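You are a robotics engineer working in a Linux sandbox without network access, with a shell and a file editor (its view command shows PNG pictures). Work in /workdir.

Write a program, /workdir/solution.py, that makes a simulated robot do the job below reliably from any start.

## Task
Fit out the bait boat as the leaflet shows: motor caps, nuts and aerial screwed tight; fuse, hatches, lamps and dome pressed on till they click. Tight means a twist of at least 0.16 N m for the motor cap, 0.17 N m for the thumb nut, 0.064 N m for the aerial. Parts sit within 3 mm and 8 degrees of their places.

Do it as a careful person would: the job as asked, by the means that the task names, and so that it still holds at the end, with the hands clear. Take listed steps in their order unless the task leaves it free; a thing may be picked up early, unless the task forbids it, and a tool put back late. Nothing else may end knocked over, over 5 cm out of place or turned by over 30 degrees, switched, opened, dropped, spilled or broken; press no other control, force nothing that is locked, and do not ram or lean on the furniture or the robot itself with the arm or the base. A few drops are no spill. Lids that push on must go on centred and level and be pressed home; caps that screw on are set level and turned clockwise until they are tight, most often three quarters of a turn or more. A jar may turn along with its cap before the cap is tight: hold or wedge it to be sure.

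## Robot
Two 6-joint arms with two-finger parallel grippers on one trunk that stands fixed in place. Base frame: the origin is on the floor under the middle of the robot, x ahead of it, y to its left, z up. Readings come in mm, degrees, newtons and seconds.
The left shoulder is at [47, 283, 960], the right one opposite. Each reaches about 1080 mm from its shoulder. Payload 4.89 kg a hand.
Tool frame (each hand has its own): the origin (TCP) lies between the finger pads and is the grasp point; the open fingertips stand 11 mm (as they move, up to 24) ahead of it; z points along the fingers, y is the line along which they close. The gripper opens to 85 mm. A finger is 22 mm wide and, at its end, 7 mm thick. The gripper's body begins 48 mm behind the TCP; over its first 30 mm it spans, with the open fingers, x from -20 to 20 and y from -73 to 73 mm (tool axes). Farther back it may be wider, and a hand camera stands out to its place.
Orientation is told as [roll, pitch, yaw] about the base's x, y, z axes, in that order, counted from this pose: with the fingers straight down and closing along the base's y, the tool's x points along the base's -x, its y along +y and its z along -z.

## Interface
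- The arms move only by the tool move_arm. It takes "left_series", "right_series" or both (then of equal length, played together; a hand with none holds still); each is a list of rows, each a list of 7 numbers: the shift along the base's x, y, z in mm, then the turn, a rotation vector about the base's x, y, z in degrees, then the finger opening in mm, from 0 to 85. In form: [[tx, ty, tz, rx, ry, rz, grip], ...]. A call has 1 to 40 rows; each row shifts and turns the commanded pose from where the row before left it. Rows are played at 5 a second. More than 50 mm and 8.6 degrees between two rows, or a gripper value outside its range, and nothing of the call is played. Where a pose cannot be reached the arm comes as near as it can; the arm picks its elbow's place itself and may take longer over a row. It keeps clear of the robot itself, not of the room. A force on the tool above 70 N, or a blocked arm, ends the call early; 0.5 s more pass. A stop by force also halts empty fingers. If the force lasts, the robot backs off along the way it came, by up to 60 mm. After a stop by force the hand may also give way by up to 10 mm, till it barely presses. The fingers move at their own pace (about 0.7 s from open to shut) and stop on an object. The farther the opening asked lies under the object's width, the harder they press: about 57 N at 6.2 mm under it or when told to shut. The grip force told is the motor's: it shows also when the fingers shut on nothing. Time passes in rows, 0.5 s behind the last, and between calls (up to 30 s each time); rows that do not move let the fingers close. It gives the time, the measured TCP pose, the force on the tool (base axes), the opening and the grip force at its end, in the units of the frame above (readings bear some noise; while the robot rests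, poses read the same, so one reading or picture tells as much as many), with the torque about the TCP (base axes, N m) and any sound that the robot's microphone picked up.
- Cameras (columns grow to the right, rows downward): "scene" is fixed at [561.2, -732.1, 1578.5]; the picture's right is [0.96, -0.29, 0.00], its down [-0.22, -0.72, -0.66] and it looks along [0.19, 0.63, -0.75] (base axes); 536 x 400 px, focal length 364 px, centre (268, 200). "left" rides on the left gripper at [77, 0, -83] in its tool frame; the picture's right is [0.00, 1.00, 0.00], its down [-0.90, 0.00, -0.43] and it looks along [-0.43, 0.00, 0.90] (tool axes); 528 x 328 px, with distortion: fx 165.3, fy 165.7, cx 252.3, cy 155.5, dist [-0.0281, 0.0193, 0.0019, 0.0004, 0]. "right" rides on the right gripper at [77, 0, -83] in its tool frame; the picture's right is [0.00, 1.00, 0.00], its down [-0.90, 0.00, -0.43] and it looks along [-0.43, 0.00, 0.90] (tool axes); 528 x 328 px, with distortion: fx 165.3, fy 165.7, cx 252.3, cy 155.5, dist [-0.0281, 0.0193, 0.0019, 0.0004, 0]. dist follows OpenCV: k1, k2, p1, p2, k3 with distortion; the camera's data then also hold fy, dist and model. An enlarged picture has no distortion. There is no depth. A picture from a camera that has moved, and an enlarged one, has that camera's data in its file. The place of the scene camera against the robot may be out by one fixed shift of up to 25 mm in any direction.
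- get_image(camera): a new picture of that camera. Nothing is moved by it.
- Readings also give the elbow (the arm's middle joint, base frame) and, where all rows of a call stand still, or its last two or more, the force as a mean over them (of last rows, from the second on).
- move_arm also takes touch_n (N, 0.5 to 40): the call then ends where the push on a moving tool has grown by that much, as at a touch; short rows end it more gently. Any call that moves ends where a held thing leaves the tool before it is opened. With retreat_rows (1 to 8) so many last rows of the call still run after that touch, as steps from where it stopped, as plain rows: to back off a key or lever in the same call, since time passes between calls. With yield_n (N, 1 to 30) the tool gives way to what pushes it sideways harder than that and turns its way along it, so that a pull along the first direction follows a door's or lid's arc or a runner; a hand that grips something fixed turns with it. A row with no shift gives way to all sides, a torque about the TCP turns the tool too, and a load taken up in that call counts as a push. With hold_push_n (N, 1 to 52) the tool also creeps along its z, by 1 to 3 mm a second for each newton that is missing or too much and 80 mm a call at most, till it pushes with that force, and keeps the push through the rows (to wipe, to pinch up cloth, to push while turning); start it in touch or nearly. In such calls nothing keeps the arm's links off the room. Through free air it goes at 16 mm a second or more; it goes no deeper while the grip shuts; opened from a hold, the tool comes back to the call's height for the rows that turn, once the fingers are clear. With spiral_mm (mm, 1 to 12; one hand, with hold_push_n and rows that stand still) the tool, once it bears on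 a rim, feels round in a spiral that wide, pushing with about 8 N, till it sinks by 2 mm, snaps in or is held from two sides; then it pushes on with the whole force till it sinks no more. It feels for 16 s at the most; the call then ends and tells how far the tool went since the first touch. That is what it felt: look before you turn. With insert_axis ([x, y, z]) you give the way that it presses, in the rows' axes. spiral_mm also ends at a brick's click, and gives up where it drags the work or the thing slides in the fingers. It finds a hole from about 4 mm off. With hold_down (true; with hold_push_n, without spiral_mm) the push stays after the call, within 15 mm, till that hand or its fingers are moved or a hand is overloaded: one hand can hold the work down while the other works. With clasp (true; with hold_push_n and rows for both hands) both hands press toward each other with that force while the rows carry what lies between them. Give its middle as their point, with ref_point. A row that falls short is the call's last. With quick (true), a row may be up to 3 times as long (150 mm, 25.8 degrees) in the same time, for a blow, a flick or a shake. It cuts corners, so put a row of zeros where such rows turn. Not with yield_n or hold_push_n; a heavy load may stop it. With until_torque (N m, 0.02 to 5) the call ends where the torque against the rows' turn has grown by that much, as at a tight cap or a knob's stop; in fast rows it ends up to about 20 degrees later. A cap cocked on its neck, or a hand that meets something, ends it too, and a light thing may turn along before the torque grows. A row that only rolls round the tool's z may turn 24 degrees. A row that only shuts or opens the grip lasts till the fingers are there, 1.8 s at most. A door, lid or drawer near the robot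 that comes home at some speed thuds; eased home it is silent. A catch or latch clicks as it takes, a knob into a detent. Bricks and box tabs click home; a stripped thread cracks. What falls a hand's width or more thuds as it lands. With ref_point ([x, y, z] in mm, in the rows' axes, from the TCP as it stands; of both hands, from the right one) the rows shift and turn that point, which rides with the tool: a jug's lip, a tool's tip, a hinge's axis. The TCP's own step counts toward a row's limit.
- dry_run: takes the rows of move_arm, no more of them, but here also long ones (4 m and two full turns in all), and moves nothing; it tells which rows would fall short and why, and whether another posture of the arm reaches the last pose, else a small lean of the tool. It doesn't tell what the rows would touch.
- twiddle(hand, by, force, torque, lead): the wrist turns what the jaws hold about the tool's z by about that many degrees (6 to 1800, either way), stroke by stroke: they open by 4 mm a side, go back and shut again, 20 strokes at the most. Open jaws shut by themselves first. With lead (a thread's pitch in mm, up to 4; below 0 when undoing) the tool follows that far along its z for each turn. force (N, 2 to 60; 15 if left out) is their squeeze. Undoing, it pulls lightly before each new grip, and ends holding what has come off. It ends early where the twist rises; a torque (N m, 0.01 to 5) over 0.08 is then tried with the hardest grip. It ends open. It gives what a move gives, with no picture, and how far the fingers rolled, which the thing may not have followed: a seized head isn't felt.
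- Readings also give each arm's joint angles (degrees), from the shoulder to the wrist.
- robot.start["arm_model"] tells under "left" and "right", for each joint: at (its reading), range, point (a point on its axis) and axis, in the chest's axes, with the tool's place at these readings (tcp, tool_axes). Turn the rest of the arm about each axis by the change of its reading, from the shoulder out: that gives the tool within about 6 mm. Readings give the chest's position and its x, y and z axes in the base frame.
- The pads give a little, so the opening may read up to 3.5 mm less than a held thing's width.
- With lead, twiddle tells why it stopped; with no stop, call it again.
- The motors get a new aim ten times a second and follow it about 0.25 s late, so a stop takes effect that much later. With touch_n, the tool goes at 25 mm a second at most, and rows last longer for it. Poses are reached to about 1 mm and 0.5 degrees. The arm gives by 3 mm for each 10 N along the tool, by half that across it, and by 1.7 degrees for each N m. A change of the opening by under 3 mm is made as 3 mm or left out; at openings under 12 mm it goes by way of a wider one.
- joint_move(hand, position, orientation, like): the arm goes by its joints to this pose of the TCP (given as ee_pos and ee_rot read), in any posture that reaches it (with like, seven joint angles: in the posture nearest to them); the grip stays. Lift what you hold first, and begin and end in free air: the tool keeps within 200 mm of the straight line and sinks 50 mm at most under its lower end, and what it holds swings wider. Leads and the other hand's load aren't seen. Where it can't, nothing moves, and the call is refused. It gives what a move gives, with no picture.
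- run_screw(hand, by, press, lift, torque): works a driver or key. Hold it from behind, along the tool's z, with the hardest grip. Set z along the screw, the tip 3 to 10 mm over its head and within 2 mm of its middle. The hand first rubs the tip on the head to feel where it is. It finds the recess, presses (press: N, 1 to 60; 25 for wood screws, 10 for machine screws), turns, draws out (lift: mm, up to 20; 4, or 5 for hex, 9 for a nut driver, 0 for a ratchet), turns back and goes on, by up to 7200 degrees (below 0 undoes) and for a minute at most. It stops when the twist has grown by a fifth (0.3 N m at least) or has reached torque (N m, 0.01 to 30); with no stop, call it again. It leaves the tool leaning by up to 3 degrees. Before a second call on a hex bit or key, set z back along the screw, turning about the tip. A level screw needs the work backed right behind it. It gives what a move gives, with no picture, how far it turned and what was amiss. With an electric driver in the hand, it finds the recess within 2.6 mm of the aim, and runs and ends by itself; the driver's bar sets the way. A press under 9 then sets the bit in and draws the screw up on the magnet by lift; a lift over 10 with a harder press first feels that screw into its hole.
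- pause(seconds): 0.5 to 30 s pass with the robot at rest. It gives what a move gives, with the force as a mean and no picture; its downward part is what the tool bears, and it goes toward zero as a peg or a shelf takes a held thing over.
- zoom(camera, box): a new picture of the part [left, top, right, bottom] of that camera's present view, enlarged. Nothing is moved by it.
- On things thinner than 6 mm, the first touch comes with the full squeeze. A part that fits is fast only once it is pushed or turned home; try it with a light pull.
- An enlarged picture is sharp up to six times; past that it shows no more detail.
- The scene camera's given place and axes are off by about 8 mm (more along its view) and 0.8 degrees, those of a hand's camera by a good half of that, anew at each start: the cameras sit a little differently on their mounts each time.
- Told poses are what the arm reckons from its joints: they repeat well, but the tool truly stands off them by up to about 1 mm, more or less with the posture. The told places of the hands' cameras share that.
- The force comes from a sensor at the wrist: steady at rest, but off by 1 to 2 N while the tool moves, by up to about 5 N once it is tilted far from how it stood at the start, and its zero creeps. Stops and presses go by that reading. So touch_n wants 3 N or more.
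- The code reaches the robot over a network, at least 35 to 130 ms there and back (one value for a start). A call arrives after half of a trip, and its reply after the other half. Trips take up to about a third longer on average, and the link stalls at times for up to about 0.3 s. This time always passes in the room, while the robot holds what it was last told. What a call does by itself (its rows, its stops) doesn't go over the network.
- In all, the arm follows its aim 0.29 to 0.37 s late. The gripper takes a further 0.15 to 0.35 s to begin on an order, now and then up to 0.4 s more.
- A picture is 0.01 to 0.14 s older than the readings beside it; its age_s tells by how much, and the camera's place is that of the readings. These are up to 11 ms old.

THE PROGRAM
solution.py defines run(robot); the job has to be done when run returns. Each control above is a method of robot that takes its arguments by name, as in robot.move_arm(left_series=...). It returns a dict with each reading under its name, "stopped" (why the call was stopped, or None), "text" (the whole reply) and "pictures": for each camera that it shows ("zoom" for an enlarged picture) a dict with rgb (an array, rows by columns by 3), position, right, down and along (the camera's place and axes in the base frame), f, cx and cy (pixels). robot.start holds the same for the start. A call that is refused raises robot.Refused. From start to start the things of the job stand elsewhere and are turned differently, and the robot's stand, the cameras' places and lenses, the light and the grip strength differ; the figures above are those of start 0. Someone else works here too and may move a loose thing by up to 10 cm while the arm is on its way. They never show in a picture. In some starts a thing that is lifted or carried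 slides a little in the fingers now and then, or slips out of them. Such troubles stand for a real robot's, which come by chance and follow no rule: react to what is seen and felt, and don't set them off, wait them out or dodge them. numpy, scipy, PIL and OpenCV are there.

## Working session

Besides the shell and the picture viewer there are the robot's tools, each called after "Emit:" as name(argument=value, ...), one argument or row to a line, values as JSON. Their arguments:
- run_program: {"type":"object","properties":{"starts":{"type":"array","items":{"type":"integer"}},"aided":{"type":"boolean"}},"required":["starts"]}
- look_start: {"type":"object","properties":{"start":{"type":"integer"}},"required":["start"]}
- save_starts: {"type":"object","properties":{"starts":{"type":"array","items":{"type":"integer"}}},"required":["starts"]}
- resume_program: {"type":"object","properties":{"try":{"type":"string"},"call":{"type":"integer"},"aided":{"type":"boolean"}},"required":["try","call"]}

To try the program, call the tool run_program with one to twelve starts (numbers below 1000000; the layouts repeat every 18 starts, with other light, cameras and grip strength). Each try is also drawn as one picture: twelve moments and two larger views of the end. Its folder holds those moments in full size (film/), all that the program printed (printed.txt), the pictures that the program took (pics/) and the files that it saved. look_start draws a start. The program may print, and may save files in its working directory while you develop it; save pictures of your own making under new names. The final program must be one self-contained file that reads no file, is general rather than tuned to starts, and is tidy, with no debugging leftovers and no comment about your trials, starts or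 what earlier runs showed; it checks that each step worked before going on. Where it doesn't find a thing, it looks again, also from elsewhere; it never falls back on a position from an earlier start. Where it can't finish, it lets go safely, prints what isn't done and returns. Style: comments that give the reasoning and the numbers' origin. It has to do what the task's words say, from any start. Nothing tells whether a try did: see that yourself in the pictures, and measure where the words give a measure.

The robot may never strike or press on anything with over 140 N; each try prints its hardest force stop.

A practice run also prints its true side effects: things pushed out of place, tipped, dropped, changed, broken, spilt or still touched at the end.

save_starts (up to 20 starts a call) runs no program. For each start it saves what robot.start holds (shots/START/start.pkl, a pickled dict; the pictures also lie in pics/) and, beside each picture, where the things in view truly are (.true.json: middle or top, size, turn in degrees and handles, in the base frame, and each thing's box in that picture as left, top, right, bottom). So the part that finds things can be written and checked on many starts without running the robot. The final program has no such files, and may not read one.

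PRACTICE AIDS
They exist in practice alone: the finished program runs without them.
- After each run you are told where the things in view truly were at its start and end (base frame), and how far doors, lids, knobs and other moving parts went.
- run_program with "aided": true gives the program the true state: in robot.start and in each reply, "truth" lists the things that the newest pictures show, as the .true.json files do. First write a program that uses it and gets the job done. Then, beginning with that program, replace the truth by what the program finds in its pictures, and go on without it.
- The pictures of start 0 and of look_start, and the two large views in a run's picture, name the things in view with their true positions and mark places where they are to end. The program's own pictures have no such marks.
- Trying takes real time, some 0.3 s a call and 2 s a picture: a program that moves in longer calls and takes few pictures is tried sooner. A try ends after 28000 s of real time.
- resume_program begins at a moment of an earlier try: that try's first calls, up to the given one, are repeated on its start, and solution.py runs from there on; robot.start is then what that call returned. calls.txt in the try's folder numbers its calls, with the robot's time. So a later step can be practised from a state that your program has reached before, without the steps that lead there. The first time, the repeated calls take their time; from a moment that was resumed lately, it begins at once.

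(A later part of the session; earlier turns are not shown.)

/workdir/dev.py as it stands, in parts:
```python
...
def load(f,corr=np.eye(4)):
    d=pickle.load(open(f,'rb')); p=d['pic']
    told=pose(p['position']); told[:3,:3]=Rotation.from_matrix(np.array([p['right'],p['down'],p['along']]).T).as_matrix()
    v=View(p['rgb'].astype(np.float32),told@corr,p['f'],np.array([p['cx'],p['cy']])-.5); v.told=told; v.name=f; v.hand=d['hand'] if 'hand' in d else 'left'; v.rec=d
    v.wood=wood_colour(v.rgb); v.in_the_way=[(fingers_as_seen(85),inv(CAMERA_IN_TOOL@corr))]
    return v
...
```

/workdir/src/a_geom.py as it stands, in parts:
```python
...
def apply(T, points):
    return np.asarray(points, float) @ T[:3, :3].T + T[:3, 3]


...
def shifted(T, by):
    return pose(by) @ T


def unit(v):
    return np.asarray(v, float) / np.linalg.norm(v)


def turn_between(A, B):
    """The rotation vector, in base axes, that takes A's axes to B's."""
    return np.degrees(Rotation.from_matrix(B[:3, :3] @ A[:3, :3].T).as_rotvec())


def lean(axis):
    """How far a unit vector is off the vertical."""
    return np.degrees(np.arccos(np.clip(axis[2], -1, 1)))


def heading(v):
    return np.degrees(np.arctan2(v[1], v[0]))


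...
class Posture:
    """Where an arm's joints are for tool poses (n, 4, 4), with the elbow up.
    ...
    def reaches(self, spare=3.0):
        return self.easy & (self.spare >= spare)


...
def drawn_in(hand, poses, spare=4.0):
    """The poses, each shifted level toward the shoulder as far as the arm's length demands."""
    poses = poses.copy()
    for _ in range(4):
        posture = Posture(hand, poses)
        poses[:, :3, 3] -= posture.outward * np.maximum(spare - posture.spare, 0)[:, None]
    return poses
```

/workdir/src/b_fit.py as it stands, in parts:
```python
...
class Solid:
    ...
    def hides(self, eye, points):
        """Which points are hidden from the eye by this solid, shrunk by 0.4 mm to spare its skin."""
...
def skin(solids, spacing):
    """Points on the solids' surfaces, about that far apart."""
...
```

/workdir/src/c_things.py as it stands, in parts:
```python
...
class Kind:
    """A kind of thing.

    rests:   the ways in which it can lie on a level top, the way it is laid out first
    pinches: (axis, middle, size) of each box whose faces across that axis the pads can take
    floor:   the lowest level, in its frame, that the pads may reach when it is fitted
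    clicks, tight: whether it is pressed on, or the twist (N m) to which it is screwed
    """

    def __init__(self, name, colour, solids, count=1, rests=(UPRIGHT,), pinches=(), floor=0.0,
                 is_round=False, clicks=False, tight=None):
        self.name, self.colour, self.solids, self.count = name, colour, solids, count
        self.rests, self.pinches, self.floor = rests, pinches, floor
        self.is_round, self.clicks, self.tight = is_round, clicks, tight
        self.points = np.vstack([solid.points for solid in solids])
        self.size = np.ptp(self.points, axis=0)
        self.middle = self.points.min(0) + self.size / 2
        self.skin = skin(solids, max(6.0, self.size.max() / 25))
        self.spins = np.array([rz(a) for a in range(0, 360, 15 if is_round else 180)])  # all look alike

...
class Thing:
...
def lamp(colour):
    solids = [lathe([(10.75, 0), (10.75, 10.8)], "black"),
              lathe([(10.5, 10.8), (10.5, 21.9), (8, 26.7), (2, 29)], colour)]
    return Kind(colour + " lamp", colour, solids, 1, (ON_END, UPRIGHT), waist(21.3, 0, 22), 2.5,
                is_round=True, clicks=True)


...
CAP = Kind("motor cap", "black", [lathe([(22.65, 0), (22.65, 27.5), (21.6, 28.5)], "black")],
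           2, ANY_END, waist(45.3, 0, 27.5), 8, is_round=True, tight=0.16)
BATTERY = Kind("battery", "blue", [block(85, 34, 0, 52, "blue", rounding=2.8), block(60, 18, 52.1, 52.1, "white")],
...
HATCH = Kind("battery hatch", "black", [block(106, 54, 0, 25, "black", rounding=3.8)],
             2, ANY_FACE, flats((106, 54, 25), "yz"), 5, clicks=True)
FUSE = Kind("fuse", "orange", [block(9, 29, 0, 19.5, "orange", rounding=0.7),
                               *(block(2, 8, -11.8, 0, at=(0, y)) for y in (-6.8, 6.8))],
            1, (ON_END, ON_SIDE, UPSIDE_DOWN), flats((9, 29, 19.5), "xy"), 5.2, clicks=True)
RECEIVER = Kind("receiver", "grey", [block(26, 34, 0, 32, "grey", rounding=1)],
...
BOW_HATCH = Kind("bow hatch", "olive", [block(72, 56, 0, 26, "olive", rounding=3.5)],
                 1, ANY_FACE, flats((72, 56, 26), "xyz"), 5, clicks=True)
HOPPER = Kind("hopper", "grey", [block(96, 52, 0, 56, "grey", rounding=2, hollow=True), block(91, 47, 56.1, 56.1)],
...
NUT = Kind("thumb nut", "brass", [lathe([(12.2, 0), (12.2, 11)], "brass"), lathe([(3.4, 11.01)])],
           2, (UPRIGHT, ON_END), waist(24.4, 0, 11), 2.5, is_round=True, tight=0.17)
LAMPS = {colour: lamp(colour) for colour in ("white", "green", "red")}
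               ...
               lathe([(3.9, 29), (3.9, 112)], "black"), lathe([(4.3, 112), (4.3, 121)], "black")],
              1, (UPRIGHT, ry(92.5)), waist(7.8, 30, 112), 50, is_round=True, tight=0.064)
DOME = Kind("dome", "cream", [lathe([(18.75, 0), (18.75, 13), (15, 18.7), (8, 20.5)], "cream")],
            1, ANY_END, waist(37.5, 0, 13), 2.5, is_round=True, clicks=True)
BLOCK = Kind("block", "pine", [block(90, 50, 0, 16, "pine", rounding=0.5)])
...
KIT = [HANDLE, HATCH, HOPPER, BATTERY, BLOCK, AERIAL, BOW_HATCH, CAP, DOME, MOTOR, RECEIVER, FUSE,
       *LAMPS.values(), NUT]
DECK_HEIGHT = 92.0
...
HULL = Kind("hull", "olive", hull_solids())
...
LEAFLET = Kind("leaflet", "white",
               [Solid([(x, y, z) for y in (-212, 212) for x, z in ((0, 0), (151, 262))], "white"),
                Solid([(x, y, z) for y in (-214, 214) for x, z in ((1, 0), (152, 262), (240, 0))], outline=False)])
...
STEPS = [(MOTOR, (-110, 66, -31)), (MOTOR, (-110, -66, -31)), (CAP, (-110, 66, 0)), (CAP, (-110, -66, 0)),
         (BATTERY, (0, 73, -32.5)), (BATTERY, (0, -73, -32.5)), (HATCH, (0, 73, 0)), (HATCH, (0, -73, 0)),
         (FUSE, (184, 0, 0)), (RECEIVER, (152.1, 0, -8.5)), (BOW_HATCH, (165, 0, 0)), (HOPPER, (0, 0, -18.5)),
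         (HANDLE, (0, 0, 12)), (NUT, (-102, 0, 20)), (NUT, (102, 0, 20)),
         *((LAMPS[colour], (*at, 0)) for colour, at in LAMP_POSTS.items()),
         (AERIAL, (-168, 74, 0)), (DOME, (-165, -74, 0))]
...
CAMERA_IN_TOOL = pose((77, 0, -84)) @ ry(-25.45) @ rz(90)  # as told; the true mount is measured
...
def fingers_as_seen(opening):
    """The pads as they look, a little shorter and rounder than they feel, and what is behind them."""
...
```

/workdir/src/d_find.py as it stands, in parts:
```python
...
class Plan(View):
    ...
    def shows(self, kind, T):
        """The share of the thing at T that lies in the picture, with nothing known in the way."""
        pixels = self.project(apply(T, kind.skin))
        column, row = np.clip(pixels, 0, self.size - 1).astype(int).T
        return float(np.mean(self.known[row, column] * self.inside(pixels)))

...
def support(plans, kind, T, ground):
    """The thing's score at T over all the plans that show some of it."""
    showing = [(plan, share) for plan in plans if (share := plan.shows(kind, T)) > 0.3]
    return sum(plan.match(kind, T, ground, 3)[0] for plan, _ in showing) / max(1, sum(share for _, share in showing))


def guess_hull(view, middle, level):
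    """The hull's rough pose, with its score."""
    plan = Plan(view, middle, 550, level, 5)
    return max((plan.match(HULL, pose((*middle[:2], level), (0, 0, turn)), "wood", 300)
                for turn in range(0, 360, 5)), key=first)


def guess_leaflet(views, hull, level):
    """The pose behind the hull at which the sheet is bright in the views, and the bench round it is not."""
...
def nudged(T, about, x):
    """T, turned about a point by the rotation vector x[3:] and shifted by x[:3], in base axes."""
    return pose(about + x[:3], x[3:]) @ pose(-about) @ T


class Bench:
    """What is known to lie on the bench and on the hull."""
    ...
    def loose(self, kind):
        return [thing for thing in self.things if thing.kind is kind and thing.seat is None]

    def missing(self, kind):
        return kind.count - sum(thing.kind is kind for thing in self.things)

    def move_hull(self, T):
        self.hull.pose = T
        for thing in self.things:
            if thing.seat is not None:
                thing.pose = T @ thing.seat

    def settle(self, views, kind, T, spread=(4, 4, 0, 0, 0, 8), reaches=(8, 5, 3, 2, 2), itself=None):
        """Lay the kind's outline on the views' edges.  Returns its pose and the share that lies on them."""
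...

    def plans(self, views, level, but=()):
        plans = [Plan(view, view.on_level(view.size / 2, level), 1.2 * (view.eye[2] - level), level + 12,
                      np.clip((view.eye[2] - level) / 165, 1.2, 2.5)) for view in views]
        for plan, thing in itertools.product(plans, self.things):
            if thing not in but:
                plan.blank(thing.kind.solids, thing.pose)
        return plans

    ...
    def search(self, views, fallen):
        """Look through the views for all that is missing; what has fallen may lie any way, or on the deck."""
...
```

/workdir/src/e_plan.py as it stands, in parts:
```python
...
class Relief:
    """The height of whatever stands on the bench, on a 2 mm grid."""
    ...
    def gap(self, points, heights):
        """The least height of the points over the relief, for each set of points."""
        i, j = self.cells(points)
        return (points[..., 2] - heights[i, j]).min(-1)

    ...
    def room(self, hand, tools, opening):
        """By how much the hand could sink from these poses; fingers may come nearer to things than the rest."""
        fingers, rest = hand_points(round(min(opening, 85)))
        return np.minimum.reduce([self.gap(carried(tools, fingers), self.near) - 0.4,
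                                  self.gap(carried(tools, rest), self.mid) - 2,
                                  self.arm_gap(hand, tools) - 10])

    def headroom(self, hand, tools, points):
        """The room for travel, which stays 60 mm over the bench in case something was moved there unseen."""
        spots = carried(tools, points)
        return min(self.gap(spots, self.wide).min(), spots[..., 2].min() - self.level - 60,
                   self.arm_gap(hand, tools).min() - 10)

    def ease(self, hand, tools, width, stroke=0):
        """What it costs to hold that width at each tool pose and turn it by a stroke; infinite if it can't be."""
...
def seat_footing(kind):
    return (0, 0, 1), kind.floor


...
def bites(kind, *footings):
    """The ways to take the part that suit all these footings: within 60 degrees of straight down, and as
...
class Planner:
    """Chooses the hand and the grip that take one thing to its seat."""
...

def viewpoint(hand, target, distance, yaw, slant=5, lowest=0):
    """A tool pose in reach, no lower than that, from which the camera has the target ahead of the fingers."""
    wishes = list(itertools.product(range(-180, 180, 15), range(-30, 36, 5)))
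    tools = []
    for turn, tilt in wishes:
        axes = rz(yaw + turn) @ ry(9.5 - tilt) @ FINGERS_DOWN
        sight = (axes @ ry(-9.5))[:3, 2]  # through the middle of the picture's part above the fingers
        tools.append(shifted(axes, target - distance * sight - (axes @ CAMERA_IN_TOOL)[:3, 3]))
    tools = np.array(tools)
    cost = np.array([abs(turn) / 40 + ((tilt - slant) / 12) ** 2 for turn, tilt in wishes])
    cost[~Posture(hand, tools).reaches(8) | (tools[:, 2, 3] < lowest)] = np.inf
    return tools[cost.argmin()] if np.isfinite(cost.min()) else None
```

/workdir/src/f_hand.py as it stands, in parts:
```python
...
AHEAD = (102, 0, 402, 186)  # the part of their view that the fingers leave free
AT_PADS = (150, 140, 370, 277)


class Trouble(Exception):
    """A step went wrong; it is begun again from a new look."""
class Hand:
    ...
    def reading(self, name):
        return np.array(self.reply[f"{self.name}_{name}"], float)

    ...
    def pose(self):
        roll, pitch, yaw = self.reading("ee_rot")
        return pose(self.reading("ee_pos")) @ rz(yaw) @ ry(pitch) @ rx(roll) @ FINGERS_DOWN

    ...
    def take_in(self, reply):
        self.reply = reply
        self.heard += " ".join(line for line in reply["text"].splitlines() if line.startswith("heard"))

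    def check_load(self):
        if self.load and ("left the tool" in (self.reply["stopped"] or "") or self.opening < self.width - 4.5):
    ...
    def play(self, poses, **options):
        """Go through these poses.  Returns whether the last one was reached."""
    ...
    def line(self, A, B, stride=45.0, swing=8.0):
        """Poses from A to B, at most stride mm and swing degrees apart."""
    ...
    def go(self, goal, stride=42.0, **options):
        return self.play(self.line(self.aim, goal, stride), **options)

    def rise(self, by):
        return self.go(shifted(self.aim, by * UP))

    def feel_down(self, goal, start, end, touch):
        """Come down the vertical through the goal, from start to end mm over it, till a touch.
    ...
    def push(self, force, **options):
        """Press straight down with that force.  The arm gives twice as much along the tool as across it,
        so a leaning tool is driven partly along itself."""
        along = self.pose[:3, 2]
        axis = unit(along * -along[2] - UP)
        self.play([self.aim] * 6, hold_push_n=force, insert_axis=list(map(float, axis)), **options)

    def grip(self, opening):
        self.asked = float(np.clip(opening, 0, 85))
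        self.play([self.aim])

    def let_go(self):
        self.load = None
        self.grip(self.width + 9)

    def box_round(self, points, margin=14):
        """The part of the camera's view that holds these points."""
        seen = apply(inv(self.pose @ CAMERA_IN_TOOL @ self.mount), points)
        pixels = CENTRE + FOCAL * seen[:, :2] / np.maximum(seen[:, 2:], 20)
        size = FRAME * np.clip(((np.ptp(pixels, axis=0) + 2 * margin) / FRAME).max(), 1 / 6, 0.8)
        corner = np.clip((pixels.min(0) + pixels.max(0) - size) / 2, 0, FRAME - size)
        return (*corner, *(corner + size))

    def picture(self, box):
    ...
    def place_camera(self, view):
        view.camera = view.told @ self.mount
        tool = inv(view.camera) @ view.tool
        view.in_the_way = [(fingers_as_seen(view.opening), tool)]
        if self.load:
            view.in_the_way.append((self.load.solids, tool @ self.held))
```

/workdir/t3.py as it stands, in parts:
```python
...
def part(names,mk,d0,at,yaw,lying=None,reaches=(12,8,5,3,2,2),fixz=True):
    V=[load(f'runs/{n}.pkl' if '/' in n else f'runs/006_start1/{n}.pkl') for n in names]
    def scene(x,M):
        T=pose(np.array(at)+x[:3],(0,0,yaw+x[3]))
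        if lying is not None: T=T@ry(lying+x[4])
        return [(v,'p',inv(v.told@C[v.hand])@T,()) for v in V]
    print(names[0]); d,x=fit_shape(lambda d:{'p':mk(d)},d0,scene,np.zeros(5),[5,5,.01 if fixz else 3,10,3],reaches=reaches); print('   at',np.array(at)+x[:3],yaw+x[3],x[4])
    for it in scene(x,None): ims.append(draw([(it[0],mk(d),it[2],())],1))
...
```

```bash
cd /workdir && cat > src/g_work.py <<'EOF'


# ----------------------------------------------------------------------------------------------
# Getting about and looking.  One arm works at a time; the other waits beside the robot.
# ----------------------------------------------------------------------------------------------
FIRST_LOOK = np.array([760.0, 0.0, 830.0])  # straight ahead, a deck's height over a usual bench
# Views for the left hand, mirrored for the right: (target from the hull's middle, distance, yaw, slant).
# The hull is seen from three sides, which tells the camera's errors from the hull's own place.
HULL_VIEWS = [((0, 0, 0), 360, -80, 20), ((0, 0, 0), 360, -165, -10), ((0, 0, 0), 360, 70, 15)]
BENCH_VIEWS = [((-110, 330, -DECK_HEIGHT), 410, 0, 5), ((150, 330, -DECK_HEIGHT), 410, -165, 5)]


class Lookout:
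    def __init__(self, robot):
        self.hands = {name: Hand(robot, name) for name in SIDE}
        self.hand = self.hands["left"]
        self.bench = Bench(pose(FIRST_LOOK))
        self.carried = None
        self.lowest = FIRST_LOOK[2] + 200  # over the leaflet's stand, while its place is unknown

    def use(self, name):
        if name != self.hand.name:
            self.travel(self.hand.park)
            self.hand = self.hands[name]
        return self.hand

    def raised(self, goal, relief, room=12):
        """The goal, raised till the hand has that much room under it."""
        hand = self.hand
        for _ in range(5):
            short = room - relief.headroom(hand.name, goal[None], hand.points)
            if short <= 0:
                break
            goal = drawn_in(hand.name, shifted(goal, (short + 1) * UP)[None])[0]
        return goal

    def travel(self, goal):
        """Straight up, across at the lowest height that clears everything, and straight down."""
        hand, relief, points = self.hand, Relief(self.bench, but=self.carried), self.hand.points
        ends = (hand.aim, goal)
        for height in max(T[2, 3] for T in ends) + np.arange(0, 400, 15):
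            up, over = drawn_in(hand.name, np.array([shifted(T, (height - T[2, 3]) * UP) for T in ends]))
            if relief.headroom(hand.name, np.array([up] + hand.line(up, over, 15, 4)), points) > 10:
                break
        else:
            raise Trouble("there is no free way for the arm")
        way = []
        for A, B in ((hand.aim, up), (up, over), (over, goal)):
            if np.abs(B - A).max() > 0.01:
                way += hand.line(A, B) + [B]  # a row at rest, lest the lagging arm cut the corner
        if not hand.play(way):
            raise Trouble(f"the arm was stopped on its way ({hand.reply['stopped']})")

    def view(self, target, distance, yaw, slant):
        """A picture of the target from about there, or None if that is out of reach."""
        tool = viewpoint(self.hand.name, target, distance, yaw, slant, self.lowest)
        if tool is not None:
            self.travel(self.raised(tool, Relief(self.bench)))
            view = self.hand.picture(AHEAD)
            return view if view.wood is not None else None

    def views(self, wishes):
        side = SIDE[self.hand.name]
        taken = [self.view(self.bench.hull.pose[:3, 3] + (x, side * y, z), distance, side * yaw, slant)
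                 for (x, y, z), distance, yaw, slant in wishes]
        return [view for view in taken if view]

    def find_hull(self):
        for name, x, y in [("left", 0, 0), ("left", 0, 300), ("right", 0, -300), ("right", 100, 0)]:
            self.use(name)
            view = self.view(FIRST_LOOK + (x, y, 0), 380, -80 * SIDE[name], 15)
            score, T = guess_hull(view, FIRST_LOOK + (x, y, 0), FIRST_LOOK[2]) if view else (0, None)
            note("hull guess", round(score, 2), T if T is None else T[:3, 3])  #D
            if score > 0.4:
                return self.bench.move_hull(T)
        raise Trouble("the hull is nowhere to be seen")

    def calibrate(self, views, pads):
        """Find how the camera really sits on the hand, together with the hull's pose."""
        hand, hull = self.hand, self.bench.hull.pose

        def scene(x):
            mount, T = pose(x[:3], x[3:6]), hull @ pose(x[6:9], (0, 0, x[9]))
            return [(view, HULL.solids, inv(view.told @ mount) @ T, ()) for view in views]

        def with_pads(x):
            tool = inv(pads.told @ pose(x[:3], x[3:6])) @ pads.tool
            return scene(x) + [(pads, fingers_as_seen(pads.opening), tool, ())]

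        spread = np.array([5, 5, 8, 0.7, 0.7, 0.7, 8, 8, 2, 4])  # the mount's tolerances, then the guess's
        chance, best, share = np.random.default_rng(0), np.zeros(10), 0
        for attempt in range(12):
            x, _, good = fit(scene, best + chance.normal(0, 0.7 * spread) * (attempt > 0), spread,
                             (14, 10, 7, 5, 3, 2, 2))
            if good > share:
                best, share = x, good
            if share > 0.88:
                break
        if share < 0.7:
            raise Trouble("the hull's outline doesn't fit the pictures")
        x, _, _ = fit(with_pads, best, spread, (6, 4, 3, 2, 2))
        note("calibrated", hand.name, attempt, round(share, 2), best, x)  #D
        hand.mount = pose(x[:3], x[3:6])
        self.bench.move_hull(hull @ pose(x[6:9], (0, 0, x[9])))
        self.bench.level = self.bench.hull.pose[2, 3] - DECK_HEIGHT
        for view in views:
            hand.place_camera(view)

    def survey(self):
        for self.hand in reversed(self.hands.values()):
            self.hand.rise(max(self.lowest + 40 - self.hand.aim[2, 3], 0))
            if self.hand.name != "left":
                self.travel(self.hand.park)
        self.find_hull()
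        bench, views = self.bench, []
        for name in sorted(SIDE, key=lambda name: name != self.hand.name):
            hand = self.use(name)
            own = self.views(BENCH_VIEWS[:1])
            pads = hand.picture(AT_PADS)
            own += self.views(HULL_VIEWS + BENCH_VIEWS[1:])
            self.calibrate(own, pads)
            views += own
        guess = guess_leaflet(views, bench.hull.pose, bench.level)
        bench.things.append(Thing(LEAFLET, bench.settle(views, LEAFLET, guess, (10, 10, 0, 0, 0, 3),
                                                        (10, 7, 5, 3, 2))[0]))
        self.lowest = bench.level + 90
        bench.search(views, fallen=False)
        self.look_for(KIT, bench.hull.pose[:3, 3], fallen=False)

    def look_for(self, kinds, near, fallen):
        """Look from place to place, the nearest first, till none of these kinds is missing."""
        bench = self.bench
        hull = bench.hull.pose[:3, 3] * (1, 1, 0) + bench.level * UP
        spots = [hull + (x, y, 0) for x in (-170, 170) for y in (-470, -160, 160, 470)]
        spots.sort(key=lambda spot: np.linalg.norm(spot - near) + 400 * (spot[1] * SIDE[self.hand.name] < 0))
        for spot in ([near * (1, 1, 0) + bench.level * UP] if fallen else []) + spots:
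            if not any(bench.missing(kind) for kind in kinds):
                return
            note("looking for", [kind.name for kind in kinds if bench.missing(kind)], "at", spot)  #D
            if abs(spot[1]) > 250:
                self.use("left" if spot[1] > 0 else "right")
            view = self.view(spot, 330, 0 if spot[0] < hull[0] else 180, 8)
            if view:
                bench.review(view)
                bench.search([view], fallen)


# ----------------------------------------------------------------------------------------------
# Fitting the parts.
# ----------------------------------------------------------------------------------------------
class Fitter(Lookout):
    def fit_part(self, kind, at):
        seat = pose(at)
        for _ in range(10):
            try:
                thing, move = self.choose(kind, seat)
                self.pick(thing, move)
                if not move.to_seat:
                    self.set_down(move.target)
                    continue
                self.place(thing, inv(self.bench.hull.pose) @ move.target)
                self.fasten(thing)
                return
            except Trouble as trouble:
                print(f"{kind.name}: {trouble}")
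                note("TROUBLE", kind.name, trouble)  #D
                self.recover(kind)
        raise Trouble(f"the {kind.name} could not be fitted")

    def choose(self, kind, seat):
        bench = self.bench
        if not bench.loose(kind):
            self.look_for([kind], bench.hull.pose[:3, 3], fallen=True)
        moves = [(thing, Planner(bench, thing, seat).best(self.hand.name)) for thing in bench.loose(kind)]
        moves = [(thing, move) for thing, move in moves if move]
        if not moves:
            raise Trouble("no grip reaches it" if bench.loose(kind) else "it is nowhere to be seen")
        thing, move = min(moves, key=lambda pair: pair[1].cost + (pair[1].hand != self.hand.name))
        note("MOVE", kind.name, move.hand, "cost", round(move.cost, 1), "to seat" if move.to_seat else "to bench",  #D
             "lean", round(lean(-move.pick[:3, 2])), round(lean(-(move.target @ move.bite.tool)[:3, 2])), thing.middle)  #D
        return thing, move

    def recover(self, kind):
        hand, thing = self.hand, self.carried
        if hand.load:
            self.set_down(thing.pose)
        elif thing:
            self.bench.things.remove(thing)
            self.carried = None
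        hand.asked = min(hand.opening + 6, 85)
        hand.rise(50)
        self.look_for(KIT, thing.middle if thing and False else hand.pose[:3, 3], fallen=True)

    def hover_over(self, thing, tool):
        """Open the hand over the tool pose, or near there, where the camera sees the thing from above."""
        hand, relief = self.hand, Relief(self.bench)
        hand.asked = 85
        look = self.raised(shifted(tool, 65 * UP), relief)
        eye = (look @ CAMERA_IN_TOOL)[:3, 3]
        if lean(unit(eye - thing.middle)) > 42 or not Posture(hand.name, look[None]).reaches(0)[0]:
            upright = viewpoint(hand.name, thing.middle, 190, heading(-tool[:3, 0] + tool[:3, 2] * 0), 15)
            look = look if upright is None else self.raised(upright, relief)
        self.travel(look)
        return hand.picture(hand.box_round(apply(thing.pose, thing.kind.points), 45))

    def come_down(self, tool, width, thing):
        """Lower the open fingers round the thing, as wide as there is room for, ready to stop at a touch."""
        hand, relief = self.hand, Relief(self.bench, but=thing)
        opening = next((width + extra for extra in (24, 16, 9)
                        if relief.room(hand.name, tool[None], width + extra)[0] >= 0), None)
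        if opening is None:
            raise Trouble("the fingers have no room there")
        hand.grip(opening)
        over = self.raised(tool, Relief(self.bench))
        self.travel(over)
        hand.feel_down(tool, over[2, 3] - tool[2, 3], 0, 6)
        note("came down", (hand.pose - tool)[:3, 3], opening, hand.reading("force"), hand.reply["stopped"])  #D
        if hand.pose[2, 3] > tool[2, 3] + 3:
            raise Trouble("the fingers met something on their way down")

    def pick(self, thing, move):
        hand, before = self.use(move.hand), thing.pose
        self.bench.review(self.hover_over(thing, move.pick), thing)
        if thing not in self.bench.things:
            raise Trouble("it isn't where it was seen")
        note("seen", thing.middle, (thing.pose - before)[:3, 3], turn_between(before, thing.pose)[2].round(1))  #D
        self.come_down(thing.pose @ inv(before) @ move.pick, move.bite.width, thing)
        hand.grip(0)
        note("gripped", hand.opening, "for", move.bite.width, hand.reading("force"))  #D
        if not -4.5 < hand.opening - move.bite.width < 2.5 + 3 * (move.bite.cost >= 5):
            hand.grip(max(hand.opening, move.bite.width) + 9)
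            raise Trouble("the fingers didn't close on it as they should")
        self.carried = thing
        hand.load, hand.held, hand.width = thing.kind, inv(move.bite.tool), hand.opening

    def gauge_load(self, view):
        """Measure how the part lies in the fingers: it may have slid along the pads or turned between them."""
        hand = self.hand
        tool, middle = inv(view.camera) @ view.tool, apply(hand.held, hand.load.middle)
        down = -view.tool[2, :3]

        def scene(x):
            return [(view, hand.load.solids, tool @ nudged(hand.held, middle, x), view.in_the_way[:1])]

        best, share = np.zeros(6), 0
        for slid, aside, turned in itertools.product((0, 4, 8, 12), (0, -4, 4), (0, -10, 10)):
            x, _, good = fit(scene, [*(slid * down + (aside, 0, 0)), 0, turned, 0], (3, 0.3, 4, 1, 5, 1),
                             (10, 7, 5, 3, 2, 2))
            if good > share + 0.03:
                best, share = x, good
            if share > 0.8:
                break
        note("load", best, round(share, 2), (slid, aside, turned))  #D
        if share > 0.45:
            hand.held = nudged(hand.held, middle, best)

    def carry_over(self, target, clear):
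        """Bring the load over the target pose, that far above the highest thing that it has to pass."""
        hand, relief = self.hand, Relief(self.bench, but=self.carried)
        entry = max(-relief.gap(apply(target, hand.load.skin), relief.mid), 0)
        self.travel(drawn_in(hand.name, shifted(target @ inv(hand.held), (entry + clear) * UP)[None])[0])
        return entry

    def set_down(self, target):
        hand, thing = self.hand, self.carried
        self.carry_over(target, 30)
        self.gauge_load(hand.picture(hand.box_round(apply(hand.pose @ hand.held, hand.load.points))))
        goal = target @ inv(hand.held)
        hand.feel_down(goal, 15, -6, 5)
        note("set down", (hand.pose - goal)[:3, 3], hand.reply["stopped"])  #D
        thing.pose = target
        self.release()

    def release(self):
        self.hand.let_go()
        self.carried = None
        self.hand.rise(45)

    def place(self, thing, seat):
        """Put the load on its seat, which is given in the hull's frame, and press it on if it clicks."""
        hand, bench, kind = self.hand, self.bench, thing.kind
        for attempt in range(3):
            entry = self.carry_over(bench.hull.pose @ seat, 22)
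            wide = hand.picture(WIDE)
            close = hand.picture(hand.box_round(np.vstack([apply(hand.pose @ hand.held, kind.points),
                                                           apply(bench.hull.pose @ seat, kind.points)]), 25))
            self.gauge_load(close)
            for view in (wide, close):
                hand.place_camera(view)
            bench.locate_hull([wide, close])
            goal = bench.hull.pose @ seat @ inv(hand.held)
            hand.go(shifted(goal, (entry + 8) * UP), 8)
            hand.feel_down(goal, entry + 6, -4, 9)
            note("touched", (hand.pose - goal)[:3, 3], turn_between(goal, hand.pose), "entry", round(entry, 1),  #D
                 hand.reading("force"), bool(hand.reply["stopped"]))  #D
            if hand.pose[2, 3] - goal[2, 3] > kind.proud + 2:
                hand.push(12, spiral_mm=4)
                note("spiral", (hand.pose - goal)[:3, 3], hand.reply["stopped"], hand.remarks)  #D
                hand.push(2)
            if hand.pose[2, 3] - goal[2, 3] <= kind.proud + 2:
                break
        else:
            raise Trouble("it doesn't go onto its seat")
        hand.heard = ""
        if kind.clicks:
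            self.press_home()
        thing.seat, thing.pose = seat, bench.hull.pose @ seat
        self.release()

    def press_home(self):
        hand = self.hand
        for force in (18, 32, 48):
            hand.push(force)
            note("pushed", force, hand.pose[:3, 3], hand.reading("force"), hand.remarks)  #D
            if hand.heard:
                break
        hand.push(2)
        note("eased", hand.pose[:3, 3], hand.reading("force"), hand.remarks)  #D

    def height_on_seat(self, thing):
        """Look at the part.  Returns how far it stands over its home, or None if it isn't on its seat."""
        hand, bench = self.hand, self.bench
        view = self.hover_over(thing, hand.aim)
        bench.locate_hull([view], but=thing)
        home = bench.hull.pose @ thing.seat
        T, share = max((bench.settle([view], thing.kind, shifted(home, z * UP), (0.7, 0.7, 3, 1.5, 1.5, 1.5), itself=thing)
                        for z in (0, 4, 8)), key=lambda found: found[1])
        note("on seat", thing.kind.name, (T - home)[:3, 3], turn_between(home, T), round(share, 2))  #D
        return T[2, 3] - home[2, 3] if share > 0.5 else None

    def fasten(self, thing):
        height = self.height_on_seat(thing)
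        if thing.kind.tight:
            self.screw(thing)
            height = self.height_on_seat(thing)

    def screw(self, thing):
        kind = thing.kind
        cost, name, tool, width, stroke = screw_grip(self.bench, thing, self.hand.name)
        note("screw grip", name, stroke, round(cost, 1), heading(tool[:3, 1]).round())  #D
        if name != self.hand.name:
            before = self.bench.hull.pose
            self.use(name)
            self.bench.locate_hull([self.hover_over(thing, tool)], but=thing)
            tool = self.bench.hull.pose @ inv(before) @ tool
        hand = self.hand
        self.come_down(tool, width, thing)
        for turned in range(0, 3600, stroke):
            if hand.pose[2, 3] < tool[2, 3] - 1:
                hand.go(tool)
            stopped = hand.twist(stroke, 1.35 * kind.tight, kind.lead)
            note("twist", turned, (hand.pose - tool)[:3, 3], hand.reading("force"), hand.reading("torque"), hand.remarks)  #D
            if stopped:
                break
        hand.rise(45)


def run(robot):
    fitter = Fitter(robot)
    left = list(STEPS)
    left = dev_steps(robot, left)  #D
    try:
        fitter.survey()
        note("survey", [(thing.kind.name, thing.middle.round().tolist()) for thing in fitter.bench.things])  #D
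        while left:
            fitter.fit_part(*left[0])
            left.pop(0)
    except Trouble as trouble:
        print(f"Stopped: {trouble}.  Not fitted: {', '.join(kind.name for kind, _ in left)}.")
    fitter.travel(fitter.hand.park)
EOF
python3 - <<'EOF'
import re
def sub(f,a,b):
    s=open(f).read(); assert a in s,(f,a); open(f,'w').write(s.replace(a,b,1))
sub('src/c_things.py','''    clicks, tight: whether it is pressed on, or the twist (N m) to which it is screwed
''','''    clicks, tight: whether it is pressed on, or the twist (N m) to which it is screwed
    proud:   how far over its home it rests before that; lead: its thread's pitch
''')
sub('src/c_things.py','is_round=False, clicks=False, tight=None):','is_round=False, clicks=False, tight=None, proud=0.0, lead=0.0):')
sub('src/c_things.py','self.is_round, self.clicks, self.tight = is_round, clicks, tight','self.is_round, self.clicks, self.tight, self.proud, self.lead = is_round, clicks, tight, proud, lead')
sub('src/c_things.py','is_round=True, tight=0.16)','is_round=True, tight=0.16, proud=6, lead=3)')
sub('src/c_things.py','is_round=True, tight=0.17)','is_round=True, tight=0.17, proud=5.7, lead=1.5)')
sub('src/c_things.py','is_round=True, tight=0.064)','is_round=True, tight=0.064, proud=3.5, lead=1)')
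sub('src/c_things.py','''2.5,
                is_round=True, clicks=True)''','''2.5,
                is_round=True, clicks=True, proud=3)''')
sub('src/c_things.py','"yz"), 5, clicks=True)','"yz"), 5, clicks=True, proud=1)')
sub('src/c_things.py','5.2, clicks=True)','5.2, clicks=True, proud=4)')
sub('src/c_things.py','"xyz"), 5, clicks=True)','"xyz"), 5, clicks=True, proud=1)')
sub('src/c_things.py','2.5, is_round=True, clicks=True)','2.5, is_round=True, clicks=True, proud=3)')

sub('src/f_hand.py','AT_PADS = (150, 140, 370, 277)','AT_PADS = (150, 140, 370, 277)\nWIDE = (52, 0, 452, 248)')
sub('src/f_hand.py','''        self.reply = reply
''','''        self.reply = reply
        self.remarks = [ln for ln in reply["text"].splitlines() if not ln.startswith(("time", "left_", "right_", "chest", "left joints", "right joints"))]  #D
        dev_clock(reply)  #D
''')
sub('src/f_hand.py','''    def grip(self, opening):''','''    def twist(self, stroke, torque, lead):
        """One clockwise stroke on what stands between the open fingers.  Returns why it stopped, if it did."""
        self.take_in(self.robot.twiddle(hand=self.name, by=stroke, force=25, torque=torque, lead=lead))
        self.aim, self.asked = self.pose, min(self.opening, 85.0)
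        return self.reply["stopped"]

    def grip(self, opening):''')

sub('src/d_find.py','''    def plans(self, views''','''    def locate_hull(self, views, but=None):
        """The hull stands loose, so it is measured anew, with what is fitted to it, before each use."""
        hull = self.hull.pose
        fitted = [(HULL.solids, np.eye(4))] + [(thing.kind.solids, thing.seat) for thing in self.things
                                               if thing.seat is not None and thing is not but]
        hiding = fitted + ([(but.kind.solids, but.seat)] if but else [])

        def scene(x):
            items = []
            for view in views:
                T = inv(view.camera) @ hull @ pose(x[:3], (0, 0, x[3]))
                screens = view.in_the_way + [(solids, T @ seat) for solids, seat in hiding]
                items += [(view, solids, T @ seat, screens) for solids, seat in fitted]
            return items

        best, share = np.zeros(4), 0
        for x, y, turn in itertools.product((0, -7, 7), (0, -7, 7), (0, -3, 3)):
            found, _, good = fit(scene, (x, y, 0, turn), (3, 3, 1, 1.5), (9, 6, 4, 3, 2, 2))
            if good > share + 0.03:
                best, share = found, good
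            if share > 0.65:
                break
        note("hull", best, round(share, 2), (x, y, turn))  #D
        if share > 0.45:
            self.move_hull(hull @ pose(best[:3], (0, 0, best[3])))

    def review(self, view, wanted=None):
        """Correct the places of the loose things that the view shows well, and forget those that are gone."""
        plan = self.plans([view], self.level, but=self.things)[0]
        for thing in [thing for thing in self.things if thing.kind in KIT and thing.seat is None]:
            others = [other for other in self.things if other is not thing]
            if thing is wanted or self.unhidden(view, thing, others) * plan.shows(thing.kind, thing.pose) > 0.85:
                standing = thing.kind.is_round and abs(thing.pose[2, 2]) > 0.9
                T, share = self.settle([view], thing.kind, thing.pose, (4, 4, 0, 0, 0, 0 if standing else 8),
                                       (14, 9, 6, 4, 3, 2, 2), itself=thing)
                score = support([plan], thing.kind, T, "wood")
                note("review", thing.kind.name, (T - thing.pose)[:2, 3], round(share, 2), round(score, 2))  #D
                if share > 0.55:
                    thing.pose = T
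                elif thing is wanted or score < 0.1:
                    self.things.remove(thing)

    @staticmethod
    def unhidden(view, thing, others):
        """The share of the thing that none of the others hides."""
        points = apply(thing.pose, thing.kind.skin[::5])
        hidden = np.zeros(len(points), bool)
        for other in others:
            for solid in other.kind.solids:
                hidden |= solid.hides(apply(inv(other.pose), view.eye), apply(inv(other.pose), points))
        return 1 - hidden.mean()

    def plans(self, views''')

sub('src/e_plan.py','''def viewpoint(''','''def screw_grip(bench, thing, at_work):
    """The upright grip on a part on its thread that allows the longest stroke: (cost, hand, tool, width, stroke)."""
    relief, kind = Relief(bench, but=thing), thing.kind
    bite = min(bites(kind, seat_footing(kind)), key=lambda bite: bite.tool[2, 2])
    tools = thing.pose @ kind.spins @ bite.tool
    grips = []
    for hand, stroke in itertools.product(SIDE, range(30, 121, 15)):
        cost = relief.ease(hand, tools, bite.width, stroke) + 600 / stroke + 2 * (hand != at_work)
        grips.append((cost.min(), hand, tools[cost.argmin()], bite.width, stroke))
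    return min(grips, key=first)


def viewpoint(''')
EOF
cat > devhooks.py <<'EOF'
import pickle as _pickle, time as _time
np.set_printoptions(precision=2, suppress=True, linewidth=250)
_clock = [0.0, 0]
def dev_clock(reply):
    _clock[0] = reply.get("time", _clock[0])
def note(*a):
    with open("log.txt", "a") as f:
        print(f"{_clock[0]:6.1f}", *a, file=f)
def keep(hand, view):
    _clock[1] += 1
    png = cv2.imencode(".png", view.rgb.astype(np.uint8)[..., ::-1])[1].tobytes()
    bench = _fitter[0].bench if _fitter else None
    _pickle.dump(dict(png=png, f=view.f, centre=view.centre, told=view.told, tool=view.tool, opening=view.opening, wood=view.wood,
                      hand=hand.name, mount=hand.mount, load=hand.load and hand.load.name, held=hand.held, truth=hand.reply.get("truth"),
                      level=bench.level, extent=bench.extent, things=[(t.kind.name, t.pose, t.seat, t is _fitter[0].carried) for t in bench.things]),
                 open(f"v{_clock[1]:03d}.pkl", "wb"))
    note(f"   [v{_clock[1]:03d}]")
_fitter = []
def dev_steps(robot, steps):
    import inspect
    _fitter.append(inspect.currentframe().f_back.f_locals["fitter"])
    key = round(robot.start["left_ee_pos"][0], 1)
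    note("key", key)
    pick = SUBSETS.get(key, SUBSETS.get(None))
    return steps if pick is None else [steps[k] for k in pick]
EOF
cat > build.py <<'EOF'
"""python3 build.py final | dev [subsets-dict]"""
import glob,sys
src=''.join(open(f).read() for f in sorted(glob.glob('/workdir/src/*.py')))
if sys.argv[1]=='final':
    src=''.join(l for l in src.splitlines(True) if not l.rstrip().endswith('#D'))
else:
    src+='\n\nSUBSETS = '+(sys.argv[2] if len(sys.argv)>2 else '{}')+'\n'+open('/workdir/devhooks.py').read()
compile(src,'solution.py','exec')
open('/workdir/solution.py','w').write(src)
print(len(src.splitlines()),'lines')
EOF
python3 - <<'EOF'
import pickle
for s in range(18): 
    d=pickle.load(open(f'/workdir/shots/{s}/start.pkl','rb')); print(s,d['left_ee_pos'],end='; ')
for s in (18,19,36,37): 
    d=pickle.load(open(f'/workdir/shots/{s}/start.pkl','rb')); print(s,d['left_ee_pos'],end='; ')
EOF
```

```text
0 [618.7, 233.0, 1070.7]; 1 [543.6, 137.6, 1044.2]; 2 [544.2, 134.4, 1026.6]; 3 [507.8, 237.5, 1078.3]; 4 [527.3, 323.7, 1028.2]; 5 [548.8, 110.3, 1046.2]; 6 [568.2, 211.5, 1088.7]; 7 [594.8, 221.4, 1113.1]; 8 [544.0, 133.9, 1129.1]; 9 [532.6, 174.4, 1076.8]; 10 [555.5, 360.9, 1052.1]; 11 [622.7, 144.5, 1038.7]; 12 [526.3, 192.6, 1113.7]; 13 [596.7, 175.5, 1030.3]; 14 [532.7, 175.0, 1049.6]; 15 [521.2, 206.2, 1108.9]; 16 [528.4, 187.6, 1125.7]; 17 [572.4, 172.4, 1096.7]; 18 [541.8, 144.8, 1039.2]; 19 [613.8, 251.5, 1080.6]; 36 [521.4, 205.9, 1050.6]; 37 [637.9, 274.8, 1026.9]; 
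```

```bash
cd /workdir && sed -i 's/heading(-tool\[:3, 0\] + tool\[:3, 2\] \* 0)/heading(-tool[:3, 0])/; s/thing.middle if thing and False else hand.pose\[:3, 3\]/hand.pose[:3, 3]/' src/g_work.py && python3 build.py dev "{543.6:[0,2,4,6],544.2:[8,9,10,11],507.8:[12,13,19],527.3:[15,16,17,18]}" && python3 -m pyflakes solution.py 2>/dev/null | head
```

```text
1663 lines
```

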